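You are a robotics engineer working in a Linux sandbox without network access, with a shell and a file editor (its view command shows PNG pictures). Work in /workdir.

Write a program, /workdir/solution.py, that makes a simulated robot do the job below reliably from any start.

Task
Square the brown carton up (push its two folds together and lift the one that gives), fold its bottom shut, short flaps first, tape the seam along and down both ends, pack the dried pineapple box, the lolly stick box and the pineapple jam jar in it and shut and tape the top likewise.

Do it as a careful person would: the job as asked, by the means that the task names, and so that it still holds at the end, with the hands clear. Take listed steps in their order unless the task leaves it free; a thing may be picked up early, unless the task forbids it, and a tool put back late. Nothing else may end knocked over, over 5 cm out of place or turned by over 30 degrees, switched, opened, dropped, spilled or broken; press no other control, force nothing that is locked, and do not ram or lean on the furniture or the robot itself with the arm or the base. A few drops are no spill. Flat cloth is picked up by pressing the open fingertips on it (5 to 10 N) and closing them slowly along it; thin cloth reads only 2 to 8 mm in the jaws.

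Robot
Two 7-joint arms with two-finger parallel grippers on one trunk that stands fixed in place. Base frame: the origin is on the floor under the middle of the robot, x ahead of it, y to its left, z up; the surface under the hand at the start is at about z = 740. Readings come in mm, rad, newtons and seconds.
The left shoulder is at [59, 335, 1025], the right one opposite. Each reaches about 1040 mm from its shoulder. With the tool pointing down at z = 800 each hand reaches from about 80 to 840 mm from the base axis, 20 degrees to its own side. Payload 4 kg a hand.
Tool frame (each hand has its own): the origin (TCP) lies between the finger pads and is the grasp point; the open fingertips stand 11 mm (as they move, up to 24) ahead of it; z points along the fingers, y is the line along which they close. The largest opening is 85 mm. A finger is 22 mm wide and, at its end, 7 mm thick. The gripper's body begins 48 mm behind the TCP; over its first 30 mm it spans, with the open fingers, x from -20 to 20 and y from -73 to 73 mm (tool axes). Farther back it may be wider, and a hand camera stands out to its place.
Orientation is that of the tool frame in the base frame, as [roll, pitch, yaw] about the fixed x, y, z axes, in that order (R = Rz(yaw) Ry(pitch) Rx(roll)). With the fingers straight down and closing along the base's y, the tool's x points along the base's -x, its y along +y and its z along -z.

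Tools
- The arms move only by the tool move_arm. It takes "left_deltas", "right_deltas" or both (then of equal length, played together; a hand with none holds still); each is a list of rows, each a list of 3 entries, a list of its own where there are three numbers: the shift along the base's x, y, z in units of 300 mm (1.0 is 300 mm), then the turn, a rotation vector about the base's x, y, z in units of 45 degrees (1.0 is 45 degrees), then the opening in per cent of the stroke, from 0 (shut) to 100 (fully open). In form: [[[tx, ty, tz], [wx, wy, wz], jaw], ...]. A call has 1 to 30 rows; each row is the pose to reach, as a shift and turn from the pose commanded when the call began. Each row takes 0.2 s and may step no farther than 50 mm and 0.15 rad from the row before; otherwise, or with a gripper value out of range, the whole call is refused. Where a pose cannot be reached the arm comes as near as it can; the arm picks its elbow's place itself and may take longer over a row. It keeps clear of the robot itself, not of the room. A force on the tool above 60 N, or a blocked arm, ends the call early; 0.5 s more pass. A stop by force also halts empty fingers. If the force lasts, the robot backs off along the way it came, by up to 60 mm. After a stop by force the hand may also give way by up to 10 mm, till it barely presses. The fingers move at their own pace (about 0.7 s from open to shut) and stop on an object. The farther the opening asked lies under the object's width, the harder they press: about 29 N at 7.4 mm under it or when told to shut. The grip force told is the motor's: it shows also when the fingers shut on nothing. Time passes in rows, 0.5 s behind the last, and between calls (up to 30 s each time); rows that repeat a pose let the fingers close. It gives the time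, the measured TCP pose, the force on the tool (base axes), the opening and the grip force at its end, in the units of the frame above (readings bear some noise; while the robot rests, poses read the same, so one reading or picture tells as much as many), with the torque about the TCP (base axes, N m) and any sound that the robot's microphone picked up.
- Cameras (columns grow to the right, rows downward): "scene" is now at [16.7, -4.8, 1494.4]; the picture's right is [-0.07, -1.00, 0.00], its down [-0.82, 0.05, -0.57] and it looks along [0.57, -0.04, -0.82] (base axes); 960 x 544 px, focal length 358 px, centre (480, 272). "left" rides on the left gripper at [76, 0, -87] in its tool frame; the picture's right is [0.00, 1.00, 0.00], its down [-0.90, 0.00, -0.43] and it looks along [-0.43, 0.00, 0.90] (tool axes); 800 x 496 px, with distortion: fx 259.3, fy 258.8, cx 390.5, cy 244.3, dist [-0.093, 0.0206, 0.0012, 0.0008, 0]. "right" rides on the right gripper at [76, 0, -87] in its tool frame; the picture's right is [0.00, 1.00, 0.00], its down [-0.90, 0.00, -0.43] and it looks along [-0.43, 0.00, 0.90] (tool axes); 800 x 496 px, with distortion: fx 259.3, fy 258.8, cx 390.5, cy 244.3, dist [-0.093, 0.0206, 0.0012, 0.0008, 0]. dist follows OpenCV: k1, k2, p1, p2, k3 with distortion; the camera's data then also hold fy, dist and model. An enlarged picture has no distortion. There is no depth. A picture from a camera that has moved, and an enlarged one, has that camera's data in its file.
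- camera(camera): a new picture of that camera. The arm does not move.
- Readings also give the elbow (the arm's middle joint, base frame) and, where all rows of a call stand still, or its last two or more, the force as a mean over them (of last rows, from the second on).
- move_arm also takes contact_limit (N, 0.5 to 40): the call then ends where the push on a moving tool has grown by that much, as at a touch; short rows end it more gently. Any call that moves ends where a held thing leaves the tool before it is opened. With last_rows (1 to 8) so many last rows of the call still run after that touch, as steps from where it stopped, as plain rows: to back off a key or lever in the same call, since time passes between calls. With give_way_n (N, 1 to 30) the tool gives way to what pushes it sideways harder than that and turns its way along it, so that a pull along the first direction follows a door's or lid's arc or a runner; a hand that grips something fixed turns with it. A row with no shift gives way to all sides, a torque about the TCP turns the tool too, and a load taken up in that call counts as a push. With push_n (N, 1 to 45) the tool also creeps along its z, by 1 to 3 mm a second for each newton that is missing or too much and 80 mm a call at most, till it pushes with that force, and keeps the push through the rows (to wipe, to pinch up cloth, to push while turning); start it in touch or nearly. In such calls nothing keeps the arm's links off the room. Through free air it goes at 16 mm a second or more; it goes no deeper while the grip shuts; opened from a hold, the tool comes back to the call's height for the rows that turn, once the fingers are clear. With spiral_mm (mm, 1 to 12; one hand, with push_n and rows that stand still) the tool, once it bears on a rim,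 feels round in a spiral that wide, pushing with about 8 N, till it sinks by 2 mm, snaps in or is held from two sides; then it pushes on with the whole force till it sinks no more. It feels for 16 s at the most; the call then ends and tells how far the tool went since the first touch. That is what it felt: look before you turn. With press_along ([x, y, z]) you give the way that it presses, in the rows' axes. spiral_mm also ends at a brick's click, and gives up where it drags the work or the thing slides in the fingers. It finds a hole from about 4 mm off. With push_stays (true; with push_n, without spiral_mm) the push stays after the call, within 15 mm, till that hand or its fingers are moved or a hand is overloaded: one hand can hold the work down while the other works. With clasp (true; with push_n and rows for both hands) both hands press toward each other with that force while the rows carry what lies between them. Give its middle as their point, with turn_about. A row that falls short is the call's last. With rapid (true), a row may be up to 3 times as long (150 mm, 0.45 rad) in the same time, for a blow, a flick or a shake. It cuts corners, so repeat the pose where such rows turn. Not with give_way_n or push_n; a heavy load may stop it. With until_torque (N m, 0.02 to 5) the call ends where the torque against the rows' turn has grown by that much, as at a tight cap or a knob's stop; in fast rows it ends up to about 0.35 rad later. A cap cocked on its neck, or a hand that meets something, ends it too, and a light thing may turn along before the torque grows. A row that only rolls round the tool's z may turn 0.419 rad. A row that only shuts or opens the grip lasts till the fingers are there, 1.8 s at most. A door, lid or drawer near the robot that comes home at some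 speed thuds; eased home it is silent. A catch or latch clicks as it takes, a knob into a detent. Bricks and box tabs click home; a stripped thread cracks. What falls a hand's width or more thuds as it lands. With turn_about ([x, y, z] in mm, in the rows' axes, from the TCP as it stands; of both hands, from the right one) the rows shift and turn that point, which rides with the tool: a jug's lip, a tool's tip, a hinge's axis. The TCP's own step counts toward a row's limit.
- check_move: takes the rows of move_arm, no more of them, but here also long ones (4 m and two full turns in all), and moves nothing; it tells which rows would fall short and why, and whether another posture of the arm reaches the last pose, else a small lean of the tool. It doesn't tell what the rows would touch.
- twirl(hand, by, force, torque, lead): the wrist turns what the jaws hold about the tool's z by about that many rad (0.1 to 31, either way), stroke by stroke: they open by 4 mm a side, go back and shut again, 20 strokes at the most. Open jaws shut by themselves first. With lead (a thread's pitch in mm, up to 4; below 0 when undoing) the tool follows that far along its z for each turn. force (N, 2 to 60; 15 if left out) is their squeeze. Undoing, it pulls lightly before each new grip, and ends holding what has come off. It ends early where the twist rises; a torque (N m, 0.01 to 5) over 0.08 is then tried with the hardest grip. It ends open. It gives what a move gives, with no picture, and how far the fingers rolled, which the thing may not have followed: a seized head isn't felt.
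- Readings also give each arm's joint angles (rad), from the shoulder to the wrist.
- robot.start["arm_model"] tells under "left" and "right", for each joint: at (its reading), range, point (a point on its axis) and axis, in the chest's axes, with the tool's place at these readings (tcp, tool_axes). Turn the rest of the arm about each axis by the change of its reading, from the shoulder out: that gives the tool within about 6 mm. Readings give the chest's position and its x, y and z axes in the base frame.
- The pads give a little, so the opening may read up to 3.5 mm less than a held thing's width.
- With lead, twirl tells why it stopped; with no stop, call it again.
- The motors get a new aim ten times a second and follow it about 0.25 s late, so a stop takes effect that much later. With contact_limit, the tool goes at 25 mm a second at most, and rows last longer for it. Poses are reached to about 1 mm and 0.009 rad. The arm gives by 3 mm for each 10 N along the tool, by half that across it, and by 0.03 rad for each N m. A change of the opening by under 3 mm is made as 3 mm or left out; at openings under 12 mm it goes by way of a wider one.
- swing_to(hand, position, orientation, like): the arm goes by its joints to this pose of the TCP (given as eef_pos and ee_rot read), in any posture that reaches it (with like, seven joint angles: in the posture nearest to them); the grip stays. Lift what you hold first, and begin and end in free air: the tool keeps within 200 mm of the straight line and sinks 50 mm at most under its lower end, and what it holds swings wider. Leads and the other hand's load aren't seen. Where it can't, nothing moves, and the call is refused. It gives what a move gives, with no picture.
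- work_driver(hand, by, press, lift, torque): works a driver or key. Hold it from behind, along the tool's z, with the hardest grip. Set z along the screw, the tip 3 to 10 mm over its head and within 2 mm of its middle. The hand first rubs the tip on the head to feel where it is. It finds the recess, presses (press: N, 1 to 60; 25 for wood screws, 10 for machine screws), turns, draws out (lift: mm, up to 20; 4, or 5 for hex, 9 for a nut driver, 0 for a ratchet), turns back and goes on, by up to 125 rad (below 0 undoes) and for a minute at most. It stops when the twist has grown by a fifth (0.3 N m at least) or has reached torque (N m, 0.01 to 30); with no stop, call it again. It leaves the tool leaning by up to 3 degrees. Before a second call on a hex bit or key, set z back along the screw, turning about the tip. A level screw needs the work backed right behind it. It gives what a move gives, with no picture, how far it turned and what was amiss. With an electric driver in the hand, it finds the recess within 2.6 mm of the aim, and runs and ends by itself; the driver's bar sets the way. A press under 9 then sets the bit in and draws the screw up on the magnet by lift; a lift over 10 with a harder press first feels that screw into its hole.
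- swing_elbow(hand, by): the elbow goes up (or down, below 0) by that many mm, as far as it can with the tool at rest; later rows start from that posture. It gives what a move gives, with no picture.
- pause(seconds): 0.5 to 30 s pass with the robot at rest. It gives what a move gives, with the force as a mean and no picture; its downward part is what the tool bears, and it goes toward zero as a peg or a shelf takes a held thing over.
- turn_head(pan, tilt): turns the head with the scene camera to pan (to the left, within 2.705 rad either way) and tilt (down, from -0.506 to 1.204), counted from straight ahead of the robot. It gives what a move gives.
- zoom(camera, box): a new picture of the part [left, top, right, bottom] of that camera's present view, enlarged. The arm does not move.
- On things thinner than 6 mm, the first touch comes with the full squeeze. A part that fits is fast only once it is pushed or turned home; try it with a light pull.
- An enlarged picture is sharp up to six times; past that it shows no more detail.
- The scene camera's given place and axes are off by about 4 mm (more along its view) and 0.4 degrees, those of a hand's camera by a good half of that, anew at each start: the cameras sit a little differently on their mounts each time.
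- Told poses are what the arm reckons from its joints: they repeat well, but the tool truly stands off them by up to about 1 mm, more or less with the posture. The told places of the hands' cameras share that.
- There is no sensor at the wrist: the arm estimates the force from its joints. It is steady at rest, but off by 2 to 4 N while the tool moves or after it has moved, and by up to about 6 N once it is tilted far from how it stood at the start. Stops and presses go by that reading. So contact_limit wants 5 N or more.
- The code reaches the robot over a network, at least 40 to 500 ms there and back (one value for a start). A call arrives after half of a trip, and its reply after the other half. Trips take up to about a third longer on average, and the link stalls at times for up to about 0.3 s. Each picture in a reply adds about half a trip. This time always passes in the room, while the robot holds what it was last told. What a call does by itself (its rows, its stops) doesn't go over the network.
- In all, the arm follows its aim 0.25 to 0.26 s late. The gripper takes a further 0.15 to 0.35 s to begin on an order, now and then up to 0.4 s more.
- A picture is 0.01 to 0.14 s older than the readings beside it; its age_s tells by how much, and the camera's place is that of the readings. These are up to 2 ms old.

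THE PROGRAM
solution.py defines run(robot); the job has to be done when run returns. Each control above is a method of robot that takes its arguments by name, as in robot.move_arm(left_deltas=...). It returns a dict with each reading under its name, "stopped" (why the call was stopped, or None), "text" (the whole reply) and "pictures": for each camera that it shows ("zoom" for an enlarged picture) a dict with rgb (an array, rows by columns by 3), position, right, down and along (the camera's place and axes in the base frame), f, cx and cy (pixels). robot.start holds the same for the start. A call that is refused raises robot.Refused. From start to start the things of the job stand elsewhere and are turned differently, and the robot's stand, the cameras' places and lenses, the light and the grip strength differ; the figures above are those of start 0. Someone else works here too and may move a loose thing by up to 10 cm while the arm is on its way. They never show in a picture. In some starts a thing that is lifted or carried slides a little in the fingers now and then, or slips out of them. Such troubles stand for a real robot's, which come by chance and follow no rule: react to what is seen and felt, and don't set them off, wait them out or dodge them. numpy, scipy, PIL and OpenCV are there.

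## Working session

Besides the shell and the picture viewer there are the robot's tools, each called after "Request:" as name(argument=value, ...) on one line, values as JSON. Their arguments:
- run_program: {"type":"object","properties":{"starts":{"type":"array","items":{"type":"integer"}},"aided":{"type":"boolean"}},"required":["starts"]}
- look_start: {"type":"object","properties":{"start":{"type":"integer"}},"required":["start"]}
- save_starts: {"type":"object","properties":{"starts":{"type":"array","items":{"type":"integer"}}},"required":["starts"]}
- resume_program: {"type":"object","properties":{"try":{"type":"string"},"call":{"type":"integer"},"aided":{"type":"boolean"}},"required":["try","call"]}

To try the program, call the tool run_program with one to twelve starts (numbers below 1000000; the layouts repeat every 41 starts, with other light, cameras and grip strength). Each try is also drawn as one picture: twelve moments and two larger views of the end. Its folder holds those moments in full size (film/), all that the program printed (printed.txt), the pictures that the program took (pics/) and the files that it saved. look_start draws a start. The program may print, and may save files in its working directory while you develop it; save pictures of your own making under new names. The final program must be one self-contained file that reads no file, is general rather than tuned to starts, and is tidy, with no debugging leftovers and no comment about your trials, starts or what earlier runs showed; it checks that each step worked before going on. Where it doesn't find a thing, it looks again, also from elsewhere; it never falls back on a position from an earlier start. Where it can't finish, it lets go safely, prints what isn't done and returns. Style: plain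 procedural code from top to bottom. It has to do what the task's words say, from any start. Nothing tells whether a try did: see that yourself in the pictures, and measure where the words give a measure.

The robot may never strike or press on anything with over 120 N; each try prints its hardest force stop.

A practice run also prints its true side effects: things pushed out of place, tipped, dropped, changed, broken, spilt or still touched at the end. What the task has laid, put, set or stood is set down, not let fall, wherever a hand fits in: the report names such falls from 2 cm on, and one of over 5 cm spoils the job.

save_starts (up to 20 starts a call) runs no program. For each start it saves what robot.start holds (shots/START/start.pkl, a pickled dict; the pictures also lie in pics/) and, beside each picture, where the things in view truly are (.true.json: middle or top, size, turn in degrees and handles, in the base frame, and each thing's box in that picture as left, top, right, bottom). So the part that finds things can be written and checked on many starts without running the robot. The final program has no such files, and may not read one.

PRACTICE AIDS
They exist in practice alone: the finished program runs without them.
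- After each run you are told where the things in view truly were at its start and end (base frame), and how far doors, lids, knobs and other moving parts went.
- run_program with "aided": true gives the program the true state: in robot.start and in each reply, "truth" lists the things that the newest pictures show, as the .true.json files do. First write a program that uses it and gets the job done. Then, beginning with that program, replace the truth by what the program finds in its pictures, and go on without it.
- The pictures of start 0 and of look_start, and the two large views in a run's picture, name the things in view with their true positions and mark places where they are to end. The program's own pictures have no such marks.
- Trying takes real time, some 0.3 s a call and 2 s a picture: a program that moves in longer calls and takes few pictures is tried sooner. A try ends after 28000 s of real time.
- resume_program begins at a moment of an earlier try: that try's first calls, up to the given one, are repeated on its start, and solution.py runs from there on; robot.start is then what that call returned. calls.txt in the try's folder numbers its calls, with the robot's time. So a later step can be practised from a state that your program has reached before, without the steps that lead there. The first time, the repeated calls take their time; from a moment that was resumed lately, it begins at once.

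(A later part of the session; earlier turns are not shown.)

```bash
cd /workdir && sed -n 1,420p src/c_job.py
```

```text
# ---------------------------------------------------------------- the tape gun

def hold_carton():
    """Press the left fingertips on the left end of the carton's top, one on each long flap."""
    ex = heading(state['carton']['yaw'])
    pose = tips_at(state['carton']['centre'] + UP * HALF_HIGH - ex * 85, leaning(-ex, 60), -ex, 85, -UP)
    approach(left=[shifted(pose, UP * 150), shifted(pose, UP * 70)])
    check_unmoved()
    move(left=shifted(pose, -UP * 16), step=8)


def release_carton():
    move(left=shifted(aim('left'), UP * 165), step=20)
    rest('left')


def make_room(pose):
    """Drag the shut carton away if the right hand would meet it in a pose; tells whether it had to."""
    carton = state['carton']
    if not (carton['shut'] and in_carton(pose[0] + HAND @ pose[1].T, HALF_HIGH - 10)):
        return False
    rest('right')
    hold_carton()
    move(left=shifted(aim('left'), unit(level(carton['centre'] - pose[0], 0)) * 65), step=6, loose=True)
    release_carton()
    find_carton()
    return True


def side_up(axes):
    """1 if the gun lies with its hub up, -1 if with its plate up, and 0 if it stands on an edge."""
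    return np.sign(axes[2, 2]) * (abs(axes[2, 2]) > abs(axes[2, 1]))


def gun_grip(centre, axes, opening):
    """The pose in which the right hand takes the gun by its handle.

    The hand's x runs to the nose of a gun with its hub up, and the other way if its plate is up,
    as far as the wrist allows. Close to the shoulder the hand leans, so that its wrist stands far enough out.
    """
    side = side_up(axes)
    x = unit(np.cross(axes[:, 1 if side else 2], UP))
    x = -x if abs(yaw_of(x)) > (120 if side else 90) else x
    spot = centre + axes @ GUN_GRIP + UP * (18 if side else 4 + 16 * abs(axes[2, 0]))

    def room(lean):
        return min(np.linalg.norm(level(spot + x * HAND_LENGTH * sin(lean) - SHOULDERS['right'], 0)), 250)

    return spot, frame(leaning(x, max((0, 12, -12, 24, -24, -36), key=room)), x), opening


def seize_gun(centre, axes):
    """Shut the right hand on the handle of the gun where it was spotted; gives its middle and axes."""
    beside = centre[1] > state['carton']['centre'][1] - 260
    for _ in range(3 if axes[2, 2] == 1 else 0):
        approach(right=shifted(gun_grip(centre, axes, 60), axes[:, 0] * 45 + UP * (250 if beside else 150)))
        before = centre
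        centre, yaw = look_closer(photo('right'), LYING_GUN, centre, yaw_of(axes[:, 0]), (20, 20, 13), .6)
        axes = attitude(yaw)
        if np.linalg.norm(centre - before) < 20:
            break
    pose = gun_grip(centre, axes, 60 if side_up(axes) else 75)
    above = shifted(pose, UP * 70)
    approach(right=(level(pose[0], CLEAR_HEIGHT), *pose[1:]) if beside else [shifted(pose, UP * 150), above], step=25)
    if move(right=pose, step=8, touch=12) and aim('right')[0][2] > pose[0][2] + 5:
        raise Hitch('the hand met something on its way down to the gun')
    if not 18 < grip('right', 0) < 44:
        raise Hitch("the gun's handle is not between the fingers")
    if not state['gun taken']:
        state.update({'gun home': (centre, axes), 'gun taken': True})
    return centre, axes


def slide_gun(centre, goal, yaw):
    """Slide the seized gun's middle to a goal, round the outside of the carton, and turn the hand to a yaw."""
    pose, goal = aim('right'), level(goal, centre[2])
    angle = yaw - yaw_of(pose[1][:, 0])
    ends = [spot + RIGHT * (spot[1] - min(centre[1], goal[1])) for spot in (centre, goal)]
    way = [(ends[0], 0)] + [(ends[1], angle * t) for t in np.linspace(0, 1, 2 + int(abs(angle) / 30))] + [(goal, angle)]
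    move(right=[carried(pose, centre, spot, turn(UP, a)) for spot, a in way], step=15, twist=3, holding=True)
    state['seen']['gun'] = np.array([goal[0], goal[1], yaw])


def leave_gun():
    grip('right', 60)
    state['held'].pop('right', None)
    move(right=shifted(aim('right'), UP * 200))


def right_gun(centre, axes):
    """Lift the seized gun off what it leans on, and lower it at its parking place with its nose trailing.

    If it comes to stand on an edge, it is leant over until it lies flat.
    """
    start, hand, _ = aim('right')
    down, length = frame(-UP, AHEAD), GUN_NOSE - GUN_GRIP[0]
    forward = AHEAD * np.sign(axes[:, 0] @ hand[:, 0])
    nose = level(state['park'] + AHEAD * 40 + forward * GUN_NOSE, TABLE + 20)
    arc = [(nose + (UP * sin(a) - forward * cos(a)) * length, down, 0) for a in (85, 70, 55, 40, 25, 13)]
    high = max(min(start[2], (centre + axes[:, 0] * GUN_NOSE)[2]) + length + 20, arc[0][0][2])
    move(right=[(level(start, high), hand, 0), (level(arc[0][0], high), down, 0)], step=20, twist=5, holding=True)
    move(right=arc, step=12)
    if reading('right', 'opening') < 30:
        move(right=shifted(arc[-1], -UP * 35), step=4, touch=8)
        leave_gun()
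        return
    toward = -RIGHT * np.sign(axes[:, 2] @ hand[:, 1])
    foot = level(arc[-1][0] + toward * GUN_HEIGHT, TABLE)
    move(right=[carried(arc[-1], foot, foot, turn(np.cross(UP, toward), a)) for a in (15, 30, 45)], step=8, twist=3)
    grip('right', 85)
    move(right=[shifted(aim('right'), aim('right')[1][:, 2] * -70), shifted(arc[-1], UP * 200)[:2] + (85,)], step=12)


def clear_gun_away():
    """Bring the gun to lie at its parking place with its hub up, if it has fallen or lies in the carton's way.

    Once the hand has laid it there, the head's less exact view of it is given more slack.
    """
    for slack in (20, 42, 42, 42, 42, 42):
        centre, axes = spot_gun()
        flat = abs(axes[2, 2]) > cos(20) and centre[2] < TABLE + GUN_HEIGHT + 25
        if flat and side_up(axes) > 0 and axes[0, 0] > .6 and centre[1] < state['park'][1] + slack:
            return
        if make_room(gun_grip(centre, axes, 75)):
            continue
        centre, axes = seize_gun(centre, axes)
        hand = aim('right')[1]
        backward = axes[:, 1] @ hand[:, 1] > 0
        if not flat or reading('right', 'opening') > 30:
            right_gun(centre, axes)
        elif side_up(axes) > 0 or backward or hand[2, 2] > -cos(6):
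            slide_gun(centre, state['park'] + AHEAD * 50, math.copysign(100, yaw_of(hand[:, 0])) * backward)
            leave_gun()
        else:
            slide_gun(centre, state['park'] + AHEAD * 50, 0)
            move(right=(level(aim('right')[0], TABLE + GUN_HEIGHT + 14), *aim('right')[1:]), step=8, touch=12)
            hang_gun(-1)
            lay_gun()
        rest('right')
    raise Hitch('the gun does not come to lie at its parking place')


def put_gun_back():
    find_carton()
    clear_gun_away()
    home, home_axes = state['gun home']
    for slack in (20, 32, 40):
        centre, axes = spot_gun()
        if np.linalg.norm(centre - home) < slack and axes[:, 0] @ home_axes[:, 0] > cos(12):
            return
        slide_gun(seize_gun(centre, axes)[0], home, yaw_of(home_axes[:, 0]))
        leave_gun()
        rest('right')
    raise Hitch('the gun is not back in its place')


def hang_gun(side):
    """Lift the seized gun and let it swing nose down in an eased grip, the hand leaning back from it."""
    start, axes, _ = aim('right')
    width, strength = reading('right', 'opening'), reading('right', 'grip_force')
    force, tilt = 13, 34
    eased = width - FULL_SQUEEZE * force / strength
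    grip('right', eased)
    state['held']['right'] = hang_of(GUN_HANG, -125, -8)
    nose = level(start + AHEAD * side * (GUN_NOSE - GUN_GRIP[0]), TABLE)
    arc = [(nose + turn(RIGHT, -side * a) @ (start - nose), axes, eased) for a in range(10, 61, 10)]
    high = level(arc[-1][0], 1060)
    move(right=arc + [(high, axes, eased)], step=15, holding=True)
    for _ in range(4):
        move(right=(high, turn(RIGHT, tilt) @ axes, eased), twist=3, holding=True)
        grip('right', 0)
        hang = measure_hang()
        if hang > GUN_HANG - 5:
            return
        if hang < 85:
            force -= 2
        tilt += min(GUN_HANG - hang, 12)
        eased = width - FULL_SQUEEZE * force / strength
        grip('right', eased)
    grip('right', 0)
    raise Hitch('the gun does not swing down in the fingers')


def gun_pose(spot, axes, point=ROLLER):
    """The right hand's pose that brings a point of the held gun to a spot."""
    offset, rotation = state['held']['right']
    return spot + axes @ (offset - point), axes @ rotation, 0


def roller_at(spot, ex, slope):
    """The pose for taping along ex, with the gun standing at a slope to that direction."""
    u, w = -ex * cos(slope) - UP * sin(slope), np.cross(UP, ex)
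    return gun_pose(spot, np.column_stack([u, np.cross(w, u), w]))


def lay_gun():
    """Set the gun's nose on its parking place and lower the handle."""
    nose = np.array([GUN_NOSE, 0, -GUN_HEIGHT])
    spot = level(state['park'] + AHEAD * GUN_NOSE, TABLE)
    steep = gun_pose(spot, turn(RIGHT, -68), nose)
    move(right=[shifted(steep, UP * 130), shifted(steep, UP * 15)], step=25, twist=5, holding=True)
    tilt = math.degrees(math.asin(steep[1][0, 2]))
    arc = [(gun_pose(spot, turn(RIGHT, -a), nose)[0], frame(leaning(-AHEAD, tilt * max(a - 8, 0) / 60), AHEAD), 0)
           for a in (60, 50, 40, 30, 20, 8)]
    move(right=arc, step=12, twist=3)
    move(right=(level(arc[-1][0], TABLE + GUN_HEIGHT + 2), arc[-1][1], 0), step=2, touch=7)
    leave_gun()


# ---------------------------------------------------------------- squaring and turning the carton

def align_flat():
    """Drag the flat carton with two fingertips until it lies straight before the robot."""
    goal = level(state['station'] + RIGHT * 47 + AHEAD * 10, TABLE)
    for _ in range(4):
        carton = find_carton()
        centre, yaw = level(carton['centre'], TABLE), carton['yaw']
        if np.linalg.norm(centre - goal) < 15 and abs(yaw + 90) < 5:
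            return
        ex = heading(yaw)
        spots = {hand: centre + ex * side * 120 + UP * 4.5 for hand, side in HANDS.items()}
        poses = {hand: tips_at(spot, reaching(hand, spot), np.cross(UP, ex), 0, -UP) for hand, spot in spots.items()}
        approach(**{hand: [shifted(pose, UP * 150), shifted(pose, UP * 25)] for hand, pose in poses.items()})
        move(step=5, **poses)
        turns = np.linspace(0, -90 - yaw, 5)
        move(step=10, twist=2, **{hand: [carried(pose, centre, goal, turn(UP, a)) for a in turns]
                                  for hand, pose in poses.items()})
        expect_carton(goal, -90)
        move(step=25, **{hand: shifted(aim(hand), UP * 150) for hand in HANDS})
        rest(*HANDS)
    raise Hitch('the flat carton does not stay where it is dragged')


def fold_poses(fold, ex, angle, squeeze=None):
    """Both hands' poses while the carton opens to an angle, from flat with its left fold at `fold`.

    The left finger pushes the fold that stays on the table. The right hand's outer finger
    pushes the other fold and lifts it; at the end its inner finger presses on the top.
    """
    if squeeze is None:
        squeeze = np.interp(angle, [12, 20, 30, 40, 50, 60, 90], [16, 12, 6, 3, 2, 1, 1])
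    fold = fold + ex * 115 * (1 - max(cos(angle), 0))
    lean = np.interp(angle, [68, 90], [0, 40])
    height = 1.2 + 22 * sin(lean)
    face = (height * cos(angle) - CARD) / sin(angle) if angle > 60 else -CARD * sin(angle)
    left = tips_at(fold + ex * (face + squeeze) + UP * height, leaning(-ex, lean), -ex, 0, ex)

    opening = np.interp(angle, [45, 80], [85, 45])
    lean = np.interp(angle, [12, 40, 68, 80, 110, 135], [9, 14, 28, 33, 33, 16])
    depth = np.interp(angle, [12, 40, 80, 100, 110], [1.5, 8, 15, 17, 21.5])
    wall, normal = ex * cos(angle) + UP * sin(angle), ex * sin(angle) - UP * cos(angle)
    corner = fold + ex * 220 + UP * CARD + wall * 160
    half = (ex * cos(lean) - UP * sin(lean)) * opening / 2
    if angle < 20:
        spot = corner - UP * depth - ex * squeeze - half
    elif angle < 70:
        bulge = CARD * sin(angle) - (depth - CARD * cos(angle)) * sin(lean) / cos(lean)
        spot = corner - UP * depth + ex * (bulge - squeeze) - half
    elif angle <= 110:
        spot = corner + normal * CARD - wall * depth - ex * squeeze - half
    else:
        spot = corner + UP * 3 - ex * 30 + half
    return left, tips_at(spot, leaning(ex, lean), -np.cross(UP, ex), opening, UP * 0)


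def square_up():
    """Push the two folds together, lift the one that gives, and bend it past square."""
    carton = find_carton()
    if carton['angle'] > 65:
        return
    if carton['angle'] <= 10:
        align_flat()
        carton.update(centre=calibrate(), angle=2)
        state['seen']['carton'][:2] = carton['centre'][:2]
    start, ex = carton['angle'], heading(carton['yaw'])
    fold = level(carton['centre'], TABLE) - ex * (225 - 35 * cos(start))

    def open_through(angles, step):
        poses = [fold_poses(fold, ex, max(angle, start)) for angle in angles]
        move([pair[0] for pair in poses], [pair[1] for pair in poses], step)

    left, right = fold_poses(fold, ex, start, squeeze=-9)
    half_way = shifted((right[0], frame(-UP, ex), 85), UP * 220)
    approach(left=[shifted(left, UP * 220), shifted(left, UP * 100), shifted(left, UP * 15)],
             right=[half_way, shifted(right, UP * 100), shifted(right, UP * 15)])
    check_unmoved()
    if move(left, right, step=4, touch=12):
        raise Hitch('a finger came down on the carton')
    expect_carton(fold + ex * 220, carton['yaw'], angle=80)
    open_through([2, 4, 8, 12], 3)
    open_through([16, 20, 25, 30, 35, 40], 6)
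    open_through([50, 60, 68, 72, 76, 80, 85, 90, 95, 100, 105, 110], 9)
    left = shifted(aim('left'), -ex * 20 + UP * 10)
    away = shifted(left, UP * 90 - left[1][:, 2] * 130)
    move(left=[left, away, shifted(away, UP * 100)], step=25)
    bends = [fold_poses(fold, ex, angle)[1] for angle in np.linspace(110, 131, 6)]
    move(right=bends, step=10)
    wait(3)
    free = fold_poses(fold, ex, 105)[1]
    move(right=bends[::-1] + [free, shifted(free, UP * 20 + ex * 15), shifted(free, UP * 50 + ex * 40)], step=10)
    move(right=[shifted(free, UP * 150 + ex * 80), (free[0] + UP * 190 + ex * 120, frame(-UP, ex), 60)])
    rest(*HANDS)
    if find_carton()['angle'] < 65:
        raise Hitch('the carton has not stayed square')


def clasp_poses(centre, axis, reaches, inward, leans, cameras):
    """Both hands' open fingertips on two opposite walls; the cameras stand out to one side."""
    return {hand: tips_at(centre + axis * side * reach, inward * cos(lean) - axis * side * sin(lean),
                          axis * cameras, 60, -axis * side)
            for (hand, side), reach, lean in zip(HANDS.items(), reaches, leans)}


def tip_over(roll):
    """Clasp the carton by its short walls and give it a quarter turn about its length, to `roll`."""
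    carton = find_carton()
    if carton['roll'] == roll:
        return
    centre, ex, skew = carton['centre'], heading(carton['yaw']), 160 * cos(carton['angle'])
    hold = centre - np.cross(UP, ex) * (18 if roll == 270 else 0)
    goal = state['station'] + RIGHT * (30 if roll == 180 else 0)

    def clasp(*reach):
        return clasp_poses(hold, ex, HALF_LONG + np.array(reach), turn(ex, 46) @ -UP, (32, 52), -1)

    near = clasp(18, 22 + skew * .7)
    approach(**{hand: [shifted(pose, UP * 130), shifted(pose, UP * 50)] for hand, pose in near.items()})
    check_unmoved()
    if move(step=10, touch=12, **near):
        raise Hitch('a hand came down on the carton')
    move(step=8, **clasp(-3, skew * .6))
    poses = clasp(-6, -6)
    move(step=4, **poses)
    way = []
    for share, clear in [(0, 12)] + [(t, 14) for t in np.linspace(.1, 1, 10)] + [(1, -1)]:
        height = height_at(roll - 90 + 90 * share, carton['shut']) + clear
        way.append((level(centre + (goal - centre) * share, height),
                    turn(UP, (-90 - carton['yaw']) * share) @ turn(ex, -90 * share)))
    move(step=12, twist=4, **{hand: [carried(pose, centre, *stage) for stage in way] for hand, pose in poses.items()})
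    angle = carton['angle']
    expect_carton(goal, -90, roll=roll, angle=90)
    move(step=8, **{hand: shifted(aim(hand), RIGHT * side * 22 + UP * 5) for hand, side in HANDS.items()})
    move(**{hand: shifted(aim(hand), RIGHT * side * 30 + UP * 140) for hand, side in HANDS.items()})
    rest(*HANDS)
    find_carton()
    if (seam_taped([state['picture']], (-55, 55), HALF_WIDE) if roll == 180
            else brightness(35, LONG_HINGE[1] + FLAP) > 1.27):
        expect_carton(goal, -90, roll=roll - 90, angle=angle)
        raise Hitch('the carton did not turn over')


def swivel(yaw):
    """Clasp the carton from the left and right, and turn it on the table to this yaw at the station."""
    carton = find_carton()
    centre = carton['centre']
    bearing = -90 + wrap(carton['yaw'] + 90, 90)
    lengthwise = abs(wrap(carton['yaw'] - bearing, 180)) < 45
    reach, angle = HALF_LONG if lengthwise else HALF_WIDE, (yaw - carton['yaw'] + 45) % 180 - 45

    def clasp(gap):
        """The hold lies beyond the middle, so that the left wrist ends clear of the right arm."""
        hold = centre + heading(bearing + 90) * 32 + UP * 12
        return clasp_poses(hold, heading(bearing), [reach + gap] * 2, -UP, (22, 22), 1)

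    approach(**{hand: [shifted(pose, UP * 170), shifted(pose, UP * 60)] for hand, pose in clasp(25).items()})
    check_unmoved()
    if move(step=10, touch=12, **clasp(18)):
        raise Hitch('a hand came down on the carton')
    move(step=5, **clasp(-6))
    goal = level(state['station'], centre[2])
    way = [(centre + (goal - centre) * t, turn(UP, angle * t)) for t in np.linspace(0, 1, 10)]
    move(step=12, twist=4, **{hand: [carried(pose, centre, *stage) for stage in way]
                              for hand, pose in clasp(-6).items()})
    expect_carton(goal, carton['yaw'] + angle)
    move(step=10, **{hand: carried(pose, centre, *way[-1]) for hand, pose in clasp(18).items()})
    move(loose=True, **{hand: [shifted(aim(hand), RIGHT * side * 50 * abs(sin(angle)) + UP * z) for z in (15, 120)]
                        for hand, side in HANDS.items()})
    rest(*HANDS)


def straight_carton():
    """Look at the carton, and bring it back to the station if it has come to stand elsewhere."""
    for _ in range(3):
        carton = find_carton()
        if np.linalg.norm((carton['centre'] - state['station'])[:2]) < 25 and abs(carton['yaw'] + 90) < 8:
            return carton_frame()
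        if state['held']:
            break
        swivel(-90)
    raise Hitch('the carton does not stay at its station')


# ---------------------------------------------------------------- shutting and taping

def on_flap(aside, out, hinge, angle, reach, gap=0):
    """A spot on the outer face of a flap that is folded in by an angle, and the way into that face."""
    along, normal = UP * cos(angle) - out * sin(angle), out * cos(angle) + UP * sin(angle)
    foot = state['carton']['centre'] + aside + out * hinge[0] + UP * hinge[1]
    return foot + along * reach + normal * (CARD / 2 + gap), -normal


def short_face(side, angle, gap=0):
    """The pose for a fingertip on the left (-1) or the right (1) short flap."""
    _, ex, ey = carton_frame()
    spot, push = on_flap(-ey * 6, ex * side, SHORT_HINGE, angle, np.interp(angle, [0, 90], [60, 44]), gap)
    return tips_at(spot, leaning(ex * side, 42 if side < 0 else 30), ex * side, 0, push)


def both_shorts(angle, gap=0):
    """The pose in which the open right hand folds the right short flap and comes to lie on both."""
    _, ex, ey = carton_frame()
    spot, _ = on_flap(ey * 53, ex, SHORT_HINGE, angle, np.interp(angle, [0, 90], [58, 69.5]), gap)
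    return tips_at(spot - ex * 42.5, -UP, ey, 85, -UP)


def long_edge(side, angle, sink):
    """The pose for a fingertip on the edge of the near (-1) or the far (1) long flap."""
    _, ex, ey = carton_frame()
```

```bash
cd /workdir && sed -n 421,810p src/c_job.py
```

```text
    spot, _ = on_flap((ex * 60 + ey * 2) * side, ey * side, LONG_HINGE, angle, FLAP, -CARD / 2 * cos(angle))
    return tips_at(spot - UP * sink, leaning(ex * side, 38), ey, 0, -UP)


def edge_press(side, last):
    """The way along which a fingertip draws a long flap down by its edge."""
    return [long_edge(side, 0, -12)] + [long_edge(side, angle, np.interp(angle, [40, 60], [7, 5]))
                                        for angle in (0, 5, *range(10, 81, 10), last)]


def near_face(angle, gap=0):
    """The pose for a fingertip on the near long flap."""
    _, ex, ey = carton_frame()
    spot, push = on_flap(-ex * 60, -ey, LONG_HINGE, angle, 60, gap)
    return tips_at(spot, -UP + (ex + ey) * .4, ey, 0, push)


def fold_short_flaps(end):
    """Fold both short flaps in, and leave the right hand on them."""
    approach(**{hand: shifted(short_face(side, 0, 25), UP * 90) for hand, side in HANDS.items()})
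    check_unmoved()
    move(step=20, **{hand: short_face(side, 0, 15) for hand, side in HANDS.items()})
    press(8, **{hand: [short_face(side, a) for a in np.linspace(0, 96, 9)] for hand, side in HANDS.items()})
    move(right=[short_face(1, a, 4) for a in (75, 55, 35)] + [shifted(short_face(1, 35, 4), UP * 70)], step=15)
    move(right=shifted(both_shorts(30, 6), UP * 70), step=15)
    press(8, right=[both_shorts(30, 6)] + [both_shorts(a) for a in range(40, 91, 10)] + [both_shorts(90, -6)])
    state['carton'].update(shut=end, flaps=90, upright=[-1, 1])
    pose, ex = short_face(-1, 90), carton_frame()[1]
    move(left=[shifted(pose, UP * 40 - ex * 30), shifted(pose, UP * 130 - ex * 70)], step=30)


def shut_flaps(end):
    """Fold the short flaps in, then those long ones that still stand, and hold them till their creases have set."""
    carton, away = state['carton'], {}
    ex = straight_carton()[1]
    if carton['shut'] < end or len(carton['upright']) == 2:
        fold_short_flaps(end)
    if -1 in carton['upright']:
        approach(left=shifted(long_edge(-1, 0, -60), -ex * 20), step=30)
        follow_carton()
        press(6, left=edge_press(-1, 86))
        carton['upright'].remove(-1)
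        away['left'] = [near_face(a, 5) for a in (80, 60, 40)] + [shifted(near_face(40, 5), UP * 120)]
    if 1 in carton['upright']:
        if away:
            move(left=[long_edge(-1, 80, -10), long_edge(-1, 55, -15), long_edge(-1, 35, -20), near_face(30, 15)],
                 step=15)
            press(8, left=[near_face(a) for a in range(40, 91, 10)] + [near_face(90, -7)])
        move(right=[shifted(aim('right'), UP * 135), long_edge(1, 0, -50)], step=30)
        follow_carton()
        press(6, right=edge_press(1, 90))
        away['right'] = [long_edge(1, a, -8) for a in (85, 65, 45)] + [long_edge(1, 45, -120)]
    carton.update(flaps=52, upright=[])
    if away:
        wait(10)
        move(step=15, **away)
        rest(*HANDS)
    follow_carton()
    carton['upright'] = upright_flaps()
    verify(not carton['upright'], 'the long flaps are not folded in')
    carton['upright'] = []


def press_on(pose, direction, travel, depth):
    """Feel along a direction from a pose until the roller touches, and press; gives the shift made.

    A stop slackens both arms, so the left hand's hold is renewed.
    """
    before, hold, rips = reading('right', 'wrist_force'), aim('left'), state['rips']
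    goal = shifted(pose, direction * travel)
    while move(right=goal, step=1.5, touch=5, holding=True):
        found = (measured('right')[0] - pose[0]) @ direction
        move(hold, shifted(pose, direction * (found + depth)), step=4, holding=True)
        if (before - reading('right', 'wrist_force')) @ direction > (3.5 if state['rips'] > rips else 9):
            return direction * (found + depth)
    raise Hitch('the roller found no card')


def tape_half():
    """Tape from left of the middle along the seam and down the right wall, the left hand holding."""
    find_carton()
    clear_gun_away()
    straight_carton()
    slide_gun(seize_gun(*spot_gun())[0], state['park'], 0)
    hang_gun(1)
    centre, ex, _ = straight_carton()
    top = centre + UP * HALF_HIGH
    hold_carton()

    def roller(along, height, slope):
        return roller_at(top + ex * along + UP * height, ex, slope)

    move(right=roller(345, 45, 80), step=25, twist=5, holding=True)
    if not -10 < measure_hang() - GUN_HANG < 15:
        raise Hitch('the gun has turned in the fingers')
    move(right=[roller(20, 40, 78), roller(-25, 24, 78)], step=25, holding=True)
    down = press_on(roller(-25, 24, 78), -UP, 26, 4)
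    move(right=[shifted(roller(a, 24, slope), down) for a, slope in ((20, 80), (60, 82), (114, 82))],
         step=6, holding=True)
    state['carton']['flaps'] = 90
    move(right=[roller(124, 22, 82), roller(140, 18, 55), roller(142, 5, 28), roller(142, -9, 2)],
         step=18, twist=4, holding=True)
    inward = press_on(roller(142, -9, 2), -ex, 32, 4)
    move(right=shifted(roller(142, -56, 2), inward), step=4, holding=True)
    move(right=[roller(150, -54, 4), roller(215, -30, 40), roller(280, 45, 80)], step=18, twist=4, holding=True)
    release_carton()
    lay_gun()
    side = photo_from_above(centre + ex * 245, top[2] + 200)
    find_carton()
    verify(seam_taped([side, state['picture']], (-18, 18, 55, 90)), 'the seam is not taped')
    verify(all(taped(side, [HALF_LONG], height + np.arange(-4, 5, 2)) for height in (36, 20, 2)),
           'the tape does not run down the end')


def spin():
    """Turn the carton end for end; the last time, it also makes way for the gun's own place."""
    swivel(0)
    if state['carton']['shut'] == 2:
        state['station'][1] = max(state['station'][1], state['gun home'][0][1] + 235)
    swivel(90)
    find_carton()
    if not seam_taped([state['picture']], [-70]) and seam_taped([state['picture']], [70]):
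        raise Hitch('the carton has not turned round')


# ---------------------------------------------------------------- packing

def good_grip(name, centre, yaw):
    """The pose in which the left hand takes one of the goods, leaning so that it fits into the carton later."""
    _, width, height = SIZES[name]
    lean, offset, depth, opening = (20, 0, 39, 80) if name == JAR else (-10, 35, 22, width + 16)
    camera = heading(yaw)
    pose = tips_at(centre + camera * offset + UP * (height / 2 - depth), leaning(camera, lean), camera, width, UP * 0)
    return opened(pose, opening)


def within_reach(pose, centre):
    """A pose of the left hand, tilted about a thing's middle if the wrist would be too near or too far."""
    way = level(pose[0] - pose[1][:, 2] * HAND_LENGTH - SHOULDERS['left'], 0)
    distance = np.linalg.norm(way)
    angle = math.degrees((distance - np.clip(distance, 260, 665)) / HAND_LENGTH)
    return carried(pose, centre, centre, turn(np.cross(way, UP), angle))


def grip_inside(name, centre):
    """For taking a thing in the carton, where the hand only fits along the middle line.

    Gives the thing's middle and yaw and the hand's pose once the thing is on that line,
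    and the pose rolled to one side in which the fingers reach round it.
    """
    ex, (along, across) = heading(state['carton']['yaw']), in_line(centre)
    centre, yaw = centre - np.cross(UP, ex) * across, yaw_of(-ex if name == JAR and along > 0 else ex)
    pose = good_grip(name, centre if name == JAR else centre - ex * max(along + 23, 0), yaw)
    pivot = pose[0] - pose[1][:, 2] * 57
    return centre, yaw, pose, carried(opened(pose, 80), pivot, pivot, turn(ex, np.clip(across * .7, -14, 14)))


def crowded(pose):
    return in_carton(pose[0] + HAND @ pose[1].T, SHORT_HINGE[1] + FLAP)


def shove_carton(spot):
    """Push the open carton away from a spot, with a finger on the inside of a flap."""
    ex, (along, across) = heading(state['carton']['yaw']), in_line(spot)
    beside = abs(across) - HALF_WIDE > abs(along) - HALF_LONG
    way = np.cross(ex, UP) * np.sign(across) * (HALF_WIDE + 65) if beside else ex * (HALF_LONG + 80)
    pose = tips_at(state['carton']['centre'] + UP * 95, -UP, AHEAD, 0, -UP)
    approach(right=[shifted(pose, UP * 150), pose])
    move(right=[shifted(pose, way), shifted(pose, way * .8), shifted(pose, way * .8 + UP * 150)], step=12)
    rest('right')
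    find_carton()


def reach_for(name):
    """Bring the left hand over one of the goods on the tray, following it if it is moved; gives its middle and yaw."""
    centre, yaw = spot_good(name)
    for _ in range(3):
        pose = good_grip(name, centre, yaw)
        if crowded(pose):
            raise Hitch(f'the {name} lies too close to the carton')
        approach(left=[shifted(pose, UP * 200), shifted(pose, UP * 130)])
        before, picture = centre, zoom_on(centre, 300) if name == JAR else photo('left')
        centre, yaw = look_closer(picture, good_shape(name), centre, yaw, *SEARCH[name])
        if np.linalg.norm(centre - before) < 15:
            break
    return centre, yaw


def reach_round(name, near, pose):
    """Lower the left hand's open fingers round one of the goods."""
    if state['attempt']:
        approach(left=shifted(near, UP * 145))
    if move(left=[near, pose], step=8, touch=10) and aim('left')[0][2] > pose[0][2] + 6:
        grip('left', 82)
        raise Hitch(f'the fingers met something on their way down to the {name}')


def grasps(size):
    """Shut the left hand gently on something of a size, and tell whether it is there."""
    return abs(grip('left', size - 4) - size) < 4 and reading('left', 'grip_force') > 4


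def take_good(name, centre, yaw, tilt):
    """Shut the left hand on one of the goods; gives its middle and yaw, and the hand's pose to these."""
    _, width, height = SIZES[name]
    if in_carton(centre, np.inf):
        centre, yaw, pose, reach = grip_inside(name, centre)
        near = shifted(reach, UP * 55)
    else:
        pose = good_grip(name, centre, yaw)
        reach, near = within_reach(pose, centre), within_reach(shifted(pose, UP * 55), centre)
        if crowded(reach):
            shove_carton(centre)
    reach_round(name, near, reach)
    reach = aim('left')
    # A box that has fallen on its side is narrower. A jar on its side lies to one side of its lid.
    tries = [(0, width), (0, height)] if name != JAR else [(26, width), (-26, width)] * (tilt > 0) + [(0, width)]
    for offset, size in tries:
        shift = heading(yaw) * offset
        if name == JAR and tilt:
            grip('left', reach[2])
            move(left=shifted(reach, shift), step=6)
        if grasps(size):
            return centre + shift, yaw, (pose[0] + shift, pose[1], size - 4)
    raise Hitch(f'the {name} is not between the fingers')


def lay_box(name, centre, yaw):
    """Take a box that stands on end, and lay it down where it came from, letting it swivel in the fingers."""
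    length, width, _ = SIZES[name]
    upright = opened(tips_at(centre + UP * 17, -UP, heading(yaw), width, UP * 0), width + 22)
    pose = within_reach(upright, centre)
    if crowded(pose) and not in_carton(centre, np.inf):
        shove_carton(centre)
    reach_round(name, within_reach(shifted(upright, UP * 60), centre), pose)
    if not grasps(width):
        raise Hitch(f'the {name} is not between the fingers')
    state['held']['left'] = aim('left')
    home, home_yaw = state['homes'][name]
    toward = heading(home_yaw) * math.copysign(1, heading(home_yaw) @ (np.array([450, 330, 0]) - home))
    lying = opened(tips_at(home + toward * 17, leaning(toward, 42), heading(home_yaw), width, UP * 0), width - 4)
    lift = UP * (ABOVE_FLAPS + length / 2 - centre[2])
    move(left=[shifted(aim('left'), lift), shifted(lying, UP * 260), shifted(lying, UP * 90)], step=20, holding=True)
    move(left=lying, step=3, touch=15)
    grip('left', width + 22)
    del state['held']['left']
    move(left=shifted(aim('left'), lying[1][:, 2] * -50 + UP * 40), step=12)


def may_stay(name, centre, yaw, tilt):
    """Whether a thing that has slipped into the carton lies under its rim, but not so that the hand can take it."""
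    length, _, height = SIZES[name]
    along, across = in_line(centre)
    if name == JAR:
        awkward, top = tilt > 0, centre[2] + height / 2
    else:
        awkward = along > 7 or abs(wrap(yaw + 90, 180)) > 25 or centre[2] < FLOOR + PLACES[name][1] - 18
        top = centre[2] + height / 2 + length / 2 * sin(tilt)
    return (awkward or abs(across) > 30 or state['doubts'] > 2) and top < TABLE + 2 * HALF_HIGH


def pack(name):
    """Take one of the goods from where it is and set it down at its place in the carton."""
    _, width, height = SIZES[name]
    straight_carton()
    centre, yaw, tilt = spot_fallen_good(name) if state['attempt'] else (*reach_for(name), 0)
    home, home_yaw = state['homes'].setdefault(name, (level(centre, TABLE + 4 + height / 2), yaw))
    if name != JAR and tilt > 60:
        lay_box(name, centre, yaw)
        raise Hitch(f'the {name} stood on end and had to be laid down first')
    if in_carton(centre, np.inf):
        state['doubts'] += 1
        if may_stay(name, centre, yaw, tilt):
            print(f'The {name} stays as it has slipped into the carton.')
            return
    centre, yaw, pose = take_good(name, centre, yaw, tilt)
    state['held']['left'] = carried(pose, centre, home, turn(UP, home_yaw - yaw))
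    above = level(centre, ABOVE_FLAPS + height / 2)
    move(left=within_reach(shifted(pose, above - centre), above), step=20, holding=True)
    middle, ex, _ = straight_carton()
    spot = level(middle + ex * PLACES[name][0], FLOOR + PLACES[name][1])
    angle = yaw_of(-ex if name == JAR else ex) - yaw
    half_way = above + level(spot - above, 0) / 2
    passing = within_reach(carried(pose, centre, half_way, turn(UP, angle / 2)), half_way)
    pose = carried(pose, centre, spot, turn(UP, angle))
    approach(left=[passing, shifted(pose, UP * (above - spot))], step=25, holding=True)
    check_unmoved()
    if move(left=shifted(pose, UP * 20), step=5, touch=8, holding=True):
        raise Hitch(f'the {name} does not go in')
    move(left=shifted(pose, -UP * (PLACES[name][1] - 5)), step=1.5, touch=6, holding=True)
    grip('left', width + 10)
    del state['held']['left']
    move(left=shifted(aim('left'), UP * 190), step=20)
    rest('left')
    verify(is_packed(name, spot), f'the {name} is not in the carton')


# ---------------------------------------------------------------- the job

def survey():
    """Clear the view, and choose the places for the carton and the gun from where the tray is."""
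    rest(*HANDS)
    state['reply'] = state['robot'].turn_head(pan=-.2, tilt=1.)
    state['view'] = photo('scene')
    side = np.clip(find_tray_edge() - 188, -256, -200)
    state['station'] = np.array([430, side, TABLE])
    find_carton()
    state['gun home'] = spot_gun()
    state['park'] = np.array([450, min(side - 400, state['gun home'][0][1]), TABLE + GUN_HEIGHT])


def let_go():
    """After a hitch, put back what is held, and take the hands up and aside."""
    for hand in HANDS:
        take_stock(hand)
    held = state['held']
    if 'left' in held:
        if reading('left', 'grip_force') > 4:
            above = shifted(held['left'], UP * 220)
            move(left=[(level(aim('left')[0], above[0][2]),) + aim('left')[1:], above,
                       shifted(held['left'], UP * 20)], step=20)
            move(left=shifted(held['left'], -UP * 15), step=1.5, touch=6)
        grip('left', held.pop('left')[2] + 16)
        move(left=(level(aim('left')[0], CLEAR_HEIGHT), *aim('left')[1:]), step=20, loose=True)
    if 'right' in held and grip('right', 0) > 15:
        withdraw('left')
        rest('left')
        move(right=shifted(aim('right'), UP * 50 + RIGHT * 40), step=15, holding=True, loose=True)
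        move(right=roller_at(level(state['park'], 900) + AHEAD * 20, RIGHT, 80), step=25, twist=5, holding=True)
        try:
            measure_hang()
            lay_gun()
        except Hitch:
            move(right=(level(aim('right')[0], TABLE + GUN_HEIGHT), *aim('right')[1:]), step=5, touch=8, loose=True)
            leave_gun()
    held.pop('right', None)
    if reading('right', 'opening') > 15:
        grip('right', max(aim('right')[2], 60))
    withdraw(*HANDS)
    rest(*HANDS)


def carry_out(task, step, *arguments):
    """Do a step, anew after a hitch, and tell whether it got done."""
    state['doubts'] = 0
    for attempt in range(12):
        state['attempt'] = attempt
        try:
            step(*arguments)
            return True
        except (Hitch, state['robot'].Refused) as hitch:
            print(f'While trying to {task}: {hitch}')
        for _ in range(3):
            try:
                let_go()
                break
            except (Hitch, state['robot'].Refused) as hitch:
                print(f'While letting go: {hitch}')
    return False


def seal(end, name):
    return [(f'fold the {name} shut', shut_flaps, end), (f'tape the {name} to one end', tape_half),
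            ('turn the carton end for end', spin), (f'tape the {name} to the other end', tape_half)]


STEPS = ([('look over the table', survey), ('slide the gun aside', clear_gun_away),
          ('square the carton up', square_up), ('stand it bottom up', tip_over, 90)] + seal(1, 'bottom')
         + [('lay it on its side', tip_over, 180), ('stand it upright', tip_over, 270)]
         + [(f'pack the {name}', pack, name) for name in (PINEAPPLE, LOLLY, JAR)] + seal(2, 'top')
         + [('put the gun back', put_gun_back)])


def begin(robot):
    state.update({'robot': robot, 'reply': robot.start, 'arm_model': robot.start['arm_model'], 'rips': 0,
                  'mounts': {camera: (np.zeros(3), np.eye(3)) for camera in ('scene', 'left', 'right')},
                  'seen': {}, 'held': {}, 'homes': {}, 'gun taken': False,
                  'carton': dict(angle=2, roll=0, shut=0, flaps=0, upright=[])})
    state['aim'] = {hand: measured(hand) + (min(85., float(reading(hand, 'opening'))),) for hand in HANDS}


def run(robot):
    begin(robot)
    for k, step in enumerate(STEPS):
        if not carry_out(*step):
            print('Not done:', '; '.join(task for task, *_ in STEPS[k:]))
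            return
    print('The carton is packed and taped.')
```

```bash
cd /workdir && cat dev/off.py dev/idx.py dev/xs.py dev/dropg.sh dev/build.py dev/lg.sh; cat dev/ed.py
```

```text
"offline access to the vision code"
import sys,time; sys.path.insert(0,'/workdir/dev')
from idx import index
from vis import load, Image
exec(open('/workdir/src/a_base.py').read()+open('/workdir/src/b_see.py').read())
np.set_printoptions(precision=1,suppress=True,linewidth=220)
def nomount(): state['mounts']={c:(np.zeros(3),np.eye(3)) for c in('scene','left','right')}
nomount()
def pic(p): 
    P=develop(load(p),'scene' if 'zoom' in p or 'scene' in p else p.split('_')[-1][:-4]); P['path']=p; return P
def truebox(t):
    T=t['all']; return (np.array(T['brown carton']['centre'])+T['brown carton back wall']['centre'])/2,T['brown carton']['yaw'],180-T['brown carton back wall']['now']
def draw(P,parts,pad=40,w=480,colour=None):
    im=(np.clip(cv2.cvtColor(P['pixels'],cv2.COLOR_HSV2RGB),0,1)*255).astype(np.uint8)
    if colour: im=cv2.cvtColor((likeness(P,colour)*127+128).astype(np.uint8),cv2.COLOR_GRAY2RGB)
    o=[cv2.convexHull(project(P,p).astype(np.float32))[:,0] for p,_ in parts]; c=np.vstack(o); m=(c.min(0)+c.max(0))/2; h=max((c.max(0)-c.min(0))*[1,1.33])/2+pad; k=w/2/h
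    A=np.array([[k,0,w/2-k*m[0]],[0,k,w*.375-k*m[1]]]); im=cv2.warpAffine(im,A,(w,int(w*.75)))
    for x in o: cv2.polylines(im,[((x@A[:,:2].T+A[:,2])*16).astype(np.int32)],True,(0,255,0),1,cv2.LINE_AA,4)
    cv2.putText(im,P['path'].split('start')[-1].replace('/pics',''),(3,12),0,.4,(255,0,255)); return im
def sheet(ims,cols=4):
    ims=ims+[ims[0]*0]*(-len(ims)%cols); Image.fromarray(np.vstack([np.hstack(ims[i:i+cols]) for i in range(0,len(ims),cols)])).save('/tmp/m.png')

def cal(I):
    nomount(); o=[]
    for p,t in I:
        if 'calibrate' in (t['where']+[''])[0] and 'zoom' not in p:
            h=p.split('_')[-1][:-4]; state['reply']=t['reply']; P=pic(p); calibrate_hand(h,P); c,y,a=truebox(t)
            f,q,_=fit(P,lambda x,y,w:tube(x,y,w,2),[c[0],c[1],y],(0,0,0),(8,8,4)); o.append(f-[c[0],c[1],y])
    return o
"index of pictures in a run: (png, t-json dict)"
import glob,json,os,re
def index(run):
    d=glob.glob('/workdir/runs/'+run)[0]
    pics=sorted(p for p in glob.glob(d+'/pics/*.png') if not os.path.basename(p).startswith('000_')); num=lambda p:int(re.search(r'\d+',os.path.basename(p)).group()); pics.sort(key=num)
    ts=sorted(glob.glob(d+'/t[0-9]*.json'),key=num)
    out=[]; T=[json.load(open(t)) for t in ts]
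    # turn_head also gives a scene picture
    while len(pics)>len(T) and pics[0].endswith('scene.png') and pics[1].endswith('scene.png'): pics.pop(0)
    for p,t,n in zip(pics,T,ts): t['n']=num(n); out.append((p,t))
    return out
if __name__=='__main__':
    import sys
    for p,t in index(sys.argv[1]): print(os.path.basename(p),t['n'],t['where'])

# ---- stand the boxes on end, to practise laying them down
TODO = dict(left=[])
def goods_status(): return ' '.join(f"{n[:3]}{np.array(DEV['T'][n]['centre']).astype(int)}y{DEV['T'][n]['yaw']:.0f}t{DEV['T'][n]['tilt']}" for n in SIZES if n in DEV['T'])
def take_good(name, centre, yaw, tilt, _f=take_good):
    if name == JAR or not TODO['left'] or in_carton(centre, np.inf): return _f(name, centre, yaw, tilt)
    L, w, h = SIZES[name]; kind = TODO['left'].pop(0); c = heading(yaw)
    pose = tips_at(centre + c * 35 + UP * 0, leaning(c, 22), c, w, UP * 0)
    approach(left=shifted(opened(pose, w + 16), UP * 150)); move(left=opened(pose, w + 16), step=10, touch=10); grip('left', w - 6); pose = aim('left')
    move(left=shifted(pose, UP * 250), step=20)
    home = state['homes'][name][0]; cc = state['carton']['centre']
    goal, to = {'home': (level(home, 744 + L / 2 + 3), -80), 'side': (level(cc + RIGHT * -150 + AHEAD * 60, 740 + L / 2 + 8), -95), 'far': (level(cc + AHEAD * 170 + RIGHT * -170, 740 + L / 2 + 8), -40), 'in': (level(cc + RIGHT * -30, 880), -90)}[kind]
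    R = turn(UP, to - yaw) @ turn(np.cross(UP, c), -90); half = turn(UP, (to - yaw) / 2) @ turn(np.cross(UP, c), -45)
    end = carried(pose, centre, goal, R)
    move(left=[carried(pose, centre, level((centre + goal) / 2, 1010), half), carried(pose, centre, level(goal, 1010), R)], step=20)
    move(left=shifted(end, UP * 30), step=10); move(left=shifted(end, -UP * (0 if kind == 'in' else 12)), step=2, touch=6); grip('left', 80); wait(1)
    move(left=shifted(aim('left'), end[1][:, 2] * -70 + UP * 10), step=10); move(left=shifted(aim('left'), UP * 120)); state['robot'].camera(camera='left'); note(DEV['n'], 'DROP', kind, goods_status())
    raise Hitch('stood on end on purpose')
_carry = carry_out
def carry_out(task, step, *a):
    if step is pack and a[0] != JAR: TODO['left'] = {PINEAPPLE: ['far', 'in'], LOLLY: ['home', 'side', 'in']}[a[0]]
    r = _carry(task, step, *a)
    if step is pack: note('PACKED' if r else 'FAILED', a[0], goods_status())
    return r or step is pack
def spot_fallen_good(name, _f=spot_fallen_good):
    r = _f(name); note(DEV['n'], 'SPOT', r[0], round(r[1]), round(r[2]), 'true', *[x for x in goods_status().replace('[ ', '[').split(name[:3])[1:]][:1]); return r
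#!/bin/bash
# dropg.sh PLAN FIRST LAST [TRY]
cd /workdir; (echo; echo "PLAN=$1"; cat dev/xg.py) > dev/xx.py; X=dev/xx.py python3 dev/build.py see $2 $3 $4
"build.py MODE FIRST LAST [TRY]: MODE aid = truth, see = vision + log, final"
import os,sys,glob,pickle,py_compile
mode=sys.argv[1]; R=lambda p:open('/workdir/'+p).read()
s=R('src/a_base.py')+(R('src/b_see.py') if mode!='aid' else '')+R('src/c_job.py')
if mode!='final':
    first,last=int(sys.argv[2]),int(sys.argv[3]); saved=''
    if len(sys.argv)>4:
        t=sys.argv[4].split('_')+['*']; d=glob.glob(f'/workdir/runs/{int(t[0]):03d}_start{t[1]}')[0]; b=open(f'{d}/state{first}.pkl','rb').read(); saved=b.hex(); print('resume',d.split('/')[-1],'call',pickle.loads(b)['n'])
    s+=R('dev/tap.py')+(R('dev/aid.py') if mode=='aid' else R('dev/cmp.py'))+f'\nFIRST,LAST={first},{last}\nSAVED="{saved}"\n'
if os.environ.get('X'): s+=R(os.environ['X'])
open('/workdir/solution.py','w').write(s); py_compile.compile('/workdir/solution.py',doraise=True)
#!/bin/bash
# lg.sh TRY[_START] FROM TO [q]
t=${1%%_*}; s=${1#*_}; [ "$s" = "$1" ] && s='*'
f=$(ls -d /workdir/runs/$(printf %03d $((10#$t)))_start$s | head -1)/log.txt
awk -v a=$2 -v b=$3 '($1+0>=a && $1+0<=b){p=1} ($1+0>b){p=0} p' $f | { if [ "$4" = q ]; then cat; else sed -E 's/ q\[[^]]*\]//g'; fi; } | sed -E 's/\[ +/[/g; s/  +/ /g; s/\. / /g' | cut -c1-${W:-230}
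class F:
    def __init__(s,p): s.p='/workdir/src/'+p; s.t=open(s.p).read()
    def rep(s,a,n,c=1):
        assert s.t.count(a)==c,(a,s.t.count(a)); s.t=s.t.replace(a,n)
    def fn(s,name,new):
        i=s.t.index('\ndef '+name+'(')+1; import re
        m=re.search(r'\n\n\n(?=\S)',s.t[i:]); j=i+m.start() if m else len(s.t)-1
        s.t=s.t[:i]+new.strip('\n')+s.t[j:] if new.strip() else s.t[:i]+s.t[j+3:]
    def save(s): open(s.p,'w').write(s.t)
A,B,C=F('a_base.py'),F('b_see.py'),F('c_job.py')
def save(): A.save();B.save();C.save()
```

```bash
cd /workdir && wc -l runs/081_start509/log.txt && grep -n -i "while\|SPOT\|stays" runs/081_start509/log.txt | head -60 | cut -c1-220
```

```text
1334 runs/081_start509/log.txt
13:13 FIT spot_gun anywhere [ 451.6 -527.8    9.3] q0.96 err[9.6 4.2 1.3]
14:14 FIT survey spot_gun [ 449.8 -527.8    9.5] q0.99 err[7.8 4.2 1.5]
16:15 FIT clear_gun_away spot_gun [ 450.1 -527.5    9.5] q0.99 err[8.1 4.5 1.5]
26:25 FIT clear_gun_away spot_gun [ 506.2 -614.9    1.3] q0.99 err[9.2 4.1 1.3]
104:96 FIT clear_gun_away spot_gun [ 501.8 -627.1    1.3] q0.99 err[ 4.8 -8.1  1.3]
106:98 FIT tape_half spot_gun [ 502.  -627.2    1.2] q0.99 err[ 5.  -8.2  1.2]
183:164 FIT clear_gun_away spot_gun [ 447.3 -628.2    0.6] q0.99 err[ 4.3 -8.2  0.6]
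185:166 FIT tape_half spot_gun [ 447.3 -628.3    0.5] q0.99 err[ 4.3 -8.3  0.5]
266:234 FIT spot_good anywhere [337.3 107.   -5.5] q0.57 err[0.3 4.  1.5]
267:235 FIT reach_for spot_good [335.5 106.6  -6.7] q0.51 err[-1.5  3.6  0.3]
282:!! 249 While trying to pack the dried pineapple box: stood on end on purpose
302:270 SPOT [600.9 -48.6 799.1] -40 89 true [601 -49 800]y58t90 lol[326  18 759]y-7t0 pin[348 182 774]y-7t0
311:!! 278 While trying to pack the dried pineapple box: the dried pineapple box stood on end and had to be laid down first
329:297 SPOT [336.8 106.6 760. ] -7 3 true [337 103 764]y-8t0 lol[326  18 759]y-7t0 pin[347 182 774]y-7t0
342:!! 309 While trying to pack the dried pineapple box: stood on end on purpose
374:!! 342 While trying to pack the dried pineapple box: the dried pineapple box is not to be found
404:!! 373 While trying to pack the dried pineapple box: the dried pineapple box is not to be found
434:!! 404 While trying to pack the dried pineapple box: the dried pineapple box is not to be found
464:!! 435 While trying to pack the dried pineapple box: the dried pineapple box is not to be found
494:!! 466 While trying to pack the dried pineapple box: the dried pineapple box is not to be found
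524:!! 497 While trying to pack the dried pineapple box: the dried pineapple box is not to be found
554:!! 528 While trying to pack the dried pineapple box: the dried pineapple box is not to be found
584:!! 559 While trying to pack the dried pineapple box: the dried pineapple box is not to be found
601:576 SPOT [ 671.7 -419.5  760. ] -93 40 true [442 -277  767]y-90t0 lol[326  18 759]y-7t0 pin[347 182 774]y-7t0
604:!! 578 While trying to pack the dried pineapple box: stopped in row 26 (left hand): the arm was blocked (hand on something outside)
611:583 FIT spot_good anywhere [326.2  22.3  -8.4] q0.53 err[ 0.2  4.3 -1.4]
612:584 FIT reach_for spot_good [324.6  21.4  -7.2] q0.61 err[-1.4  3.4 -0.2]
621:!! 592 While trying to pack the lolly stick box: out of reach
655:!! 627 While trying to pack the lolly stick box: the lolly stick box is not to be found
685:!! 658 While trying to pack the lolly stick box: the lolly stick box is not to be found
715:!! 689 While trying to pack the lolly stick box: the lolly stick box is not to be found
745:!! 720 While trying to pack the lolly stick box: the lolly stick box is not to be found
775:!! 751 While trying to pack the lolly stick box: the lolly stick box is not to be found
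806:!! 783 While trying to pack the lolly stick box: the lolly stick box is not to be found
836:!! 814 While trying to pack the lolly stick box: the lolly stick box is not to be found
866:!! 845 While trying to pack the lolly stick box: the lolly stick box is not to be found
896:!! 876 While trying to pack the lolly stick box: the lolly stick box is not to be found
926:!! 907 While trying to pack the lolly stick box: the lolly stick box is not to be found
956:!! 938 While trying to pack the lolly stick box: the lolly stick box is not to be found
962:942 FIT spot_good anywhere [341.9 184.5] q0.96 err[-5.1  2.5]
963:943 FIT reach_for spot_good [344.1 185.8] q0.98 err[-2.9  3.8]
974:!! 953 While trying to pack the pineapple jam jar: the pineapple jam jar does not go in
995:975 SPOT [342.5 182.7 771. ] 67 0 true [343 184 774]y-8t0
1005:!! 984 While trying to pack the pineapple jam jar: the pineapple jam jar does not go in
1026:1006 SPOT [343.4 185.  771. ] 68 0 true [344 187 774]y-7t0
1036:!! 1015 While trying to pack the pineapple jam jar: the pineapple jam jar does not go in
1057:1037 SPOT [343.5 185.5 771. ] 68 0 true [344 187 774]y-8t0
1067:!! 1046 While trying to pack the pineapple jam jar: the pineapple jam jar does not go in
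1088:1068 SPOT [344.7 185.6 771. ] 68 0 true [345 187 774]y-8t0
1098:!! 1077 While trying to pack the pineapple jam jar: the pineapple jam jar does not go in
1119:1099 SPOT [343.7 185.2 771. ] 68 0 true [344 187 774]y-9t0
1129:!! 1108 While trying to pack the pineapple jam jar: the pineapple jam jar does not go in
1150:1130 SPOT [342.8 185.1 771. ] 68 0 true [343 186 774]y-9t0
1160:!! 1139 While trying to pack the pineapple jam jar: the pineapple jam jar does not go in
1182:1162 SPOT [344.3 185.8 771. ] 68 0 true [345 187 774]y-9t0
1192:!! 1171 While trying to pack the pineapple jam jar: the pineapple jam jar does not go in
1213:1193 SPOT [341.5 185.5 769. ] 12 90 true [345 188 774]y-9t0
1231:!! 1210 While trying to pack the pineapple jam jar: the pineapple jam jar does not go in
1252:1232 SPOT [345.5 189.1 771. ] 68 0 true [346 190 774]y47t0
1262:!! 1241 While trying to pack the pineapple jam jar: the pineapple jam jar does not go in
```

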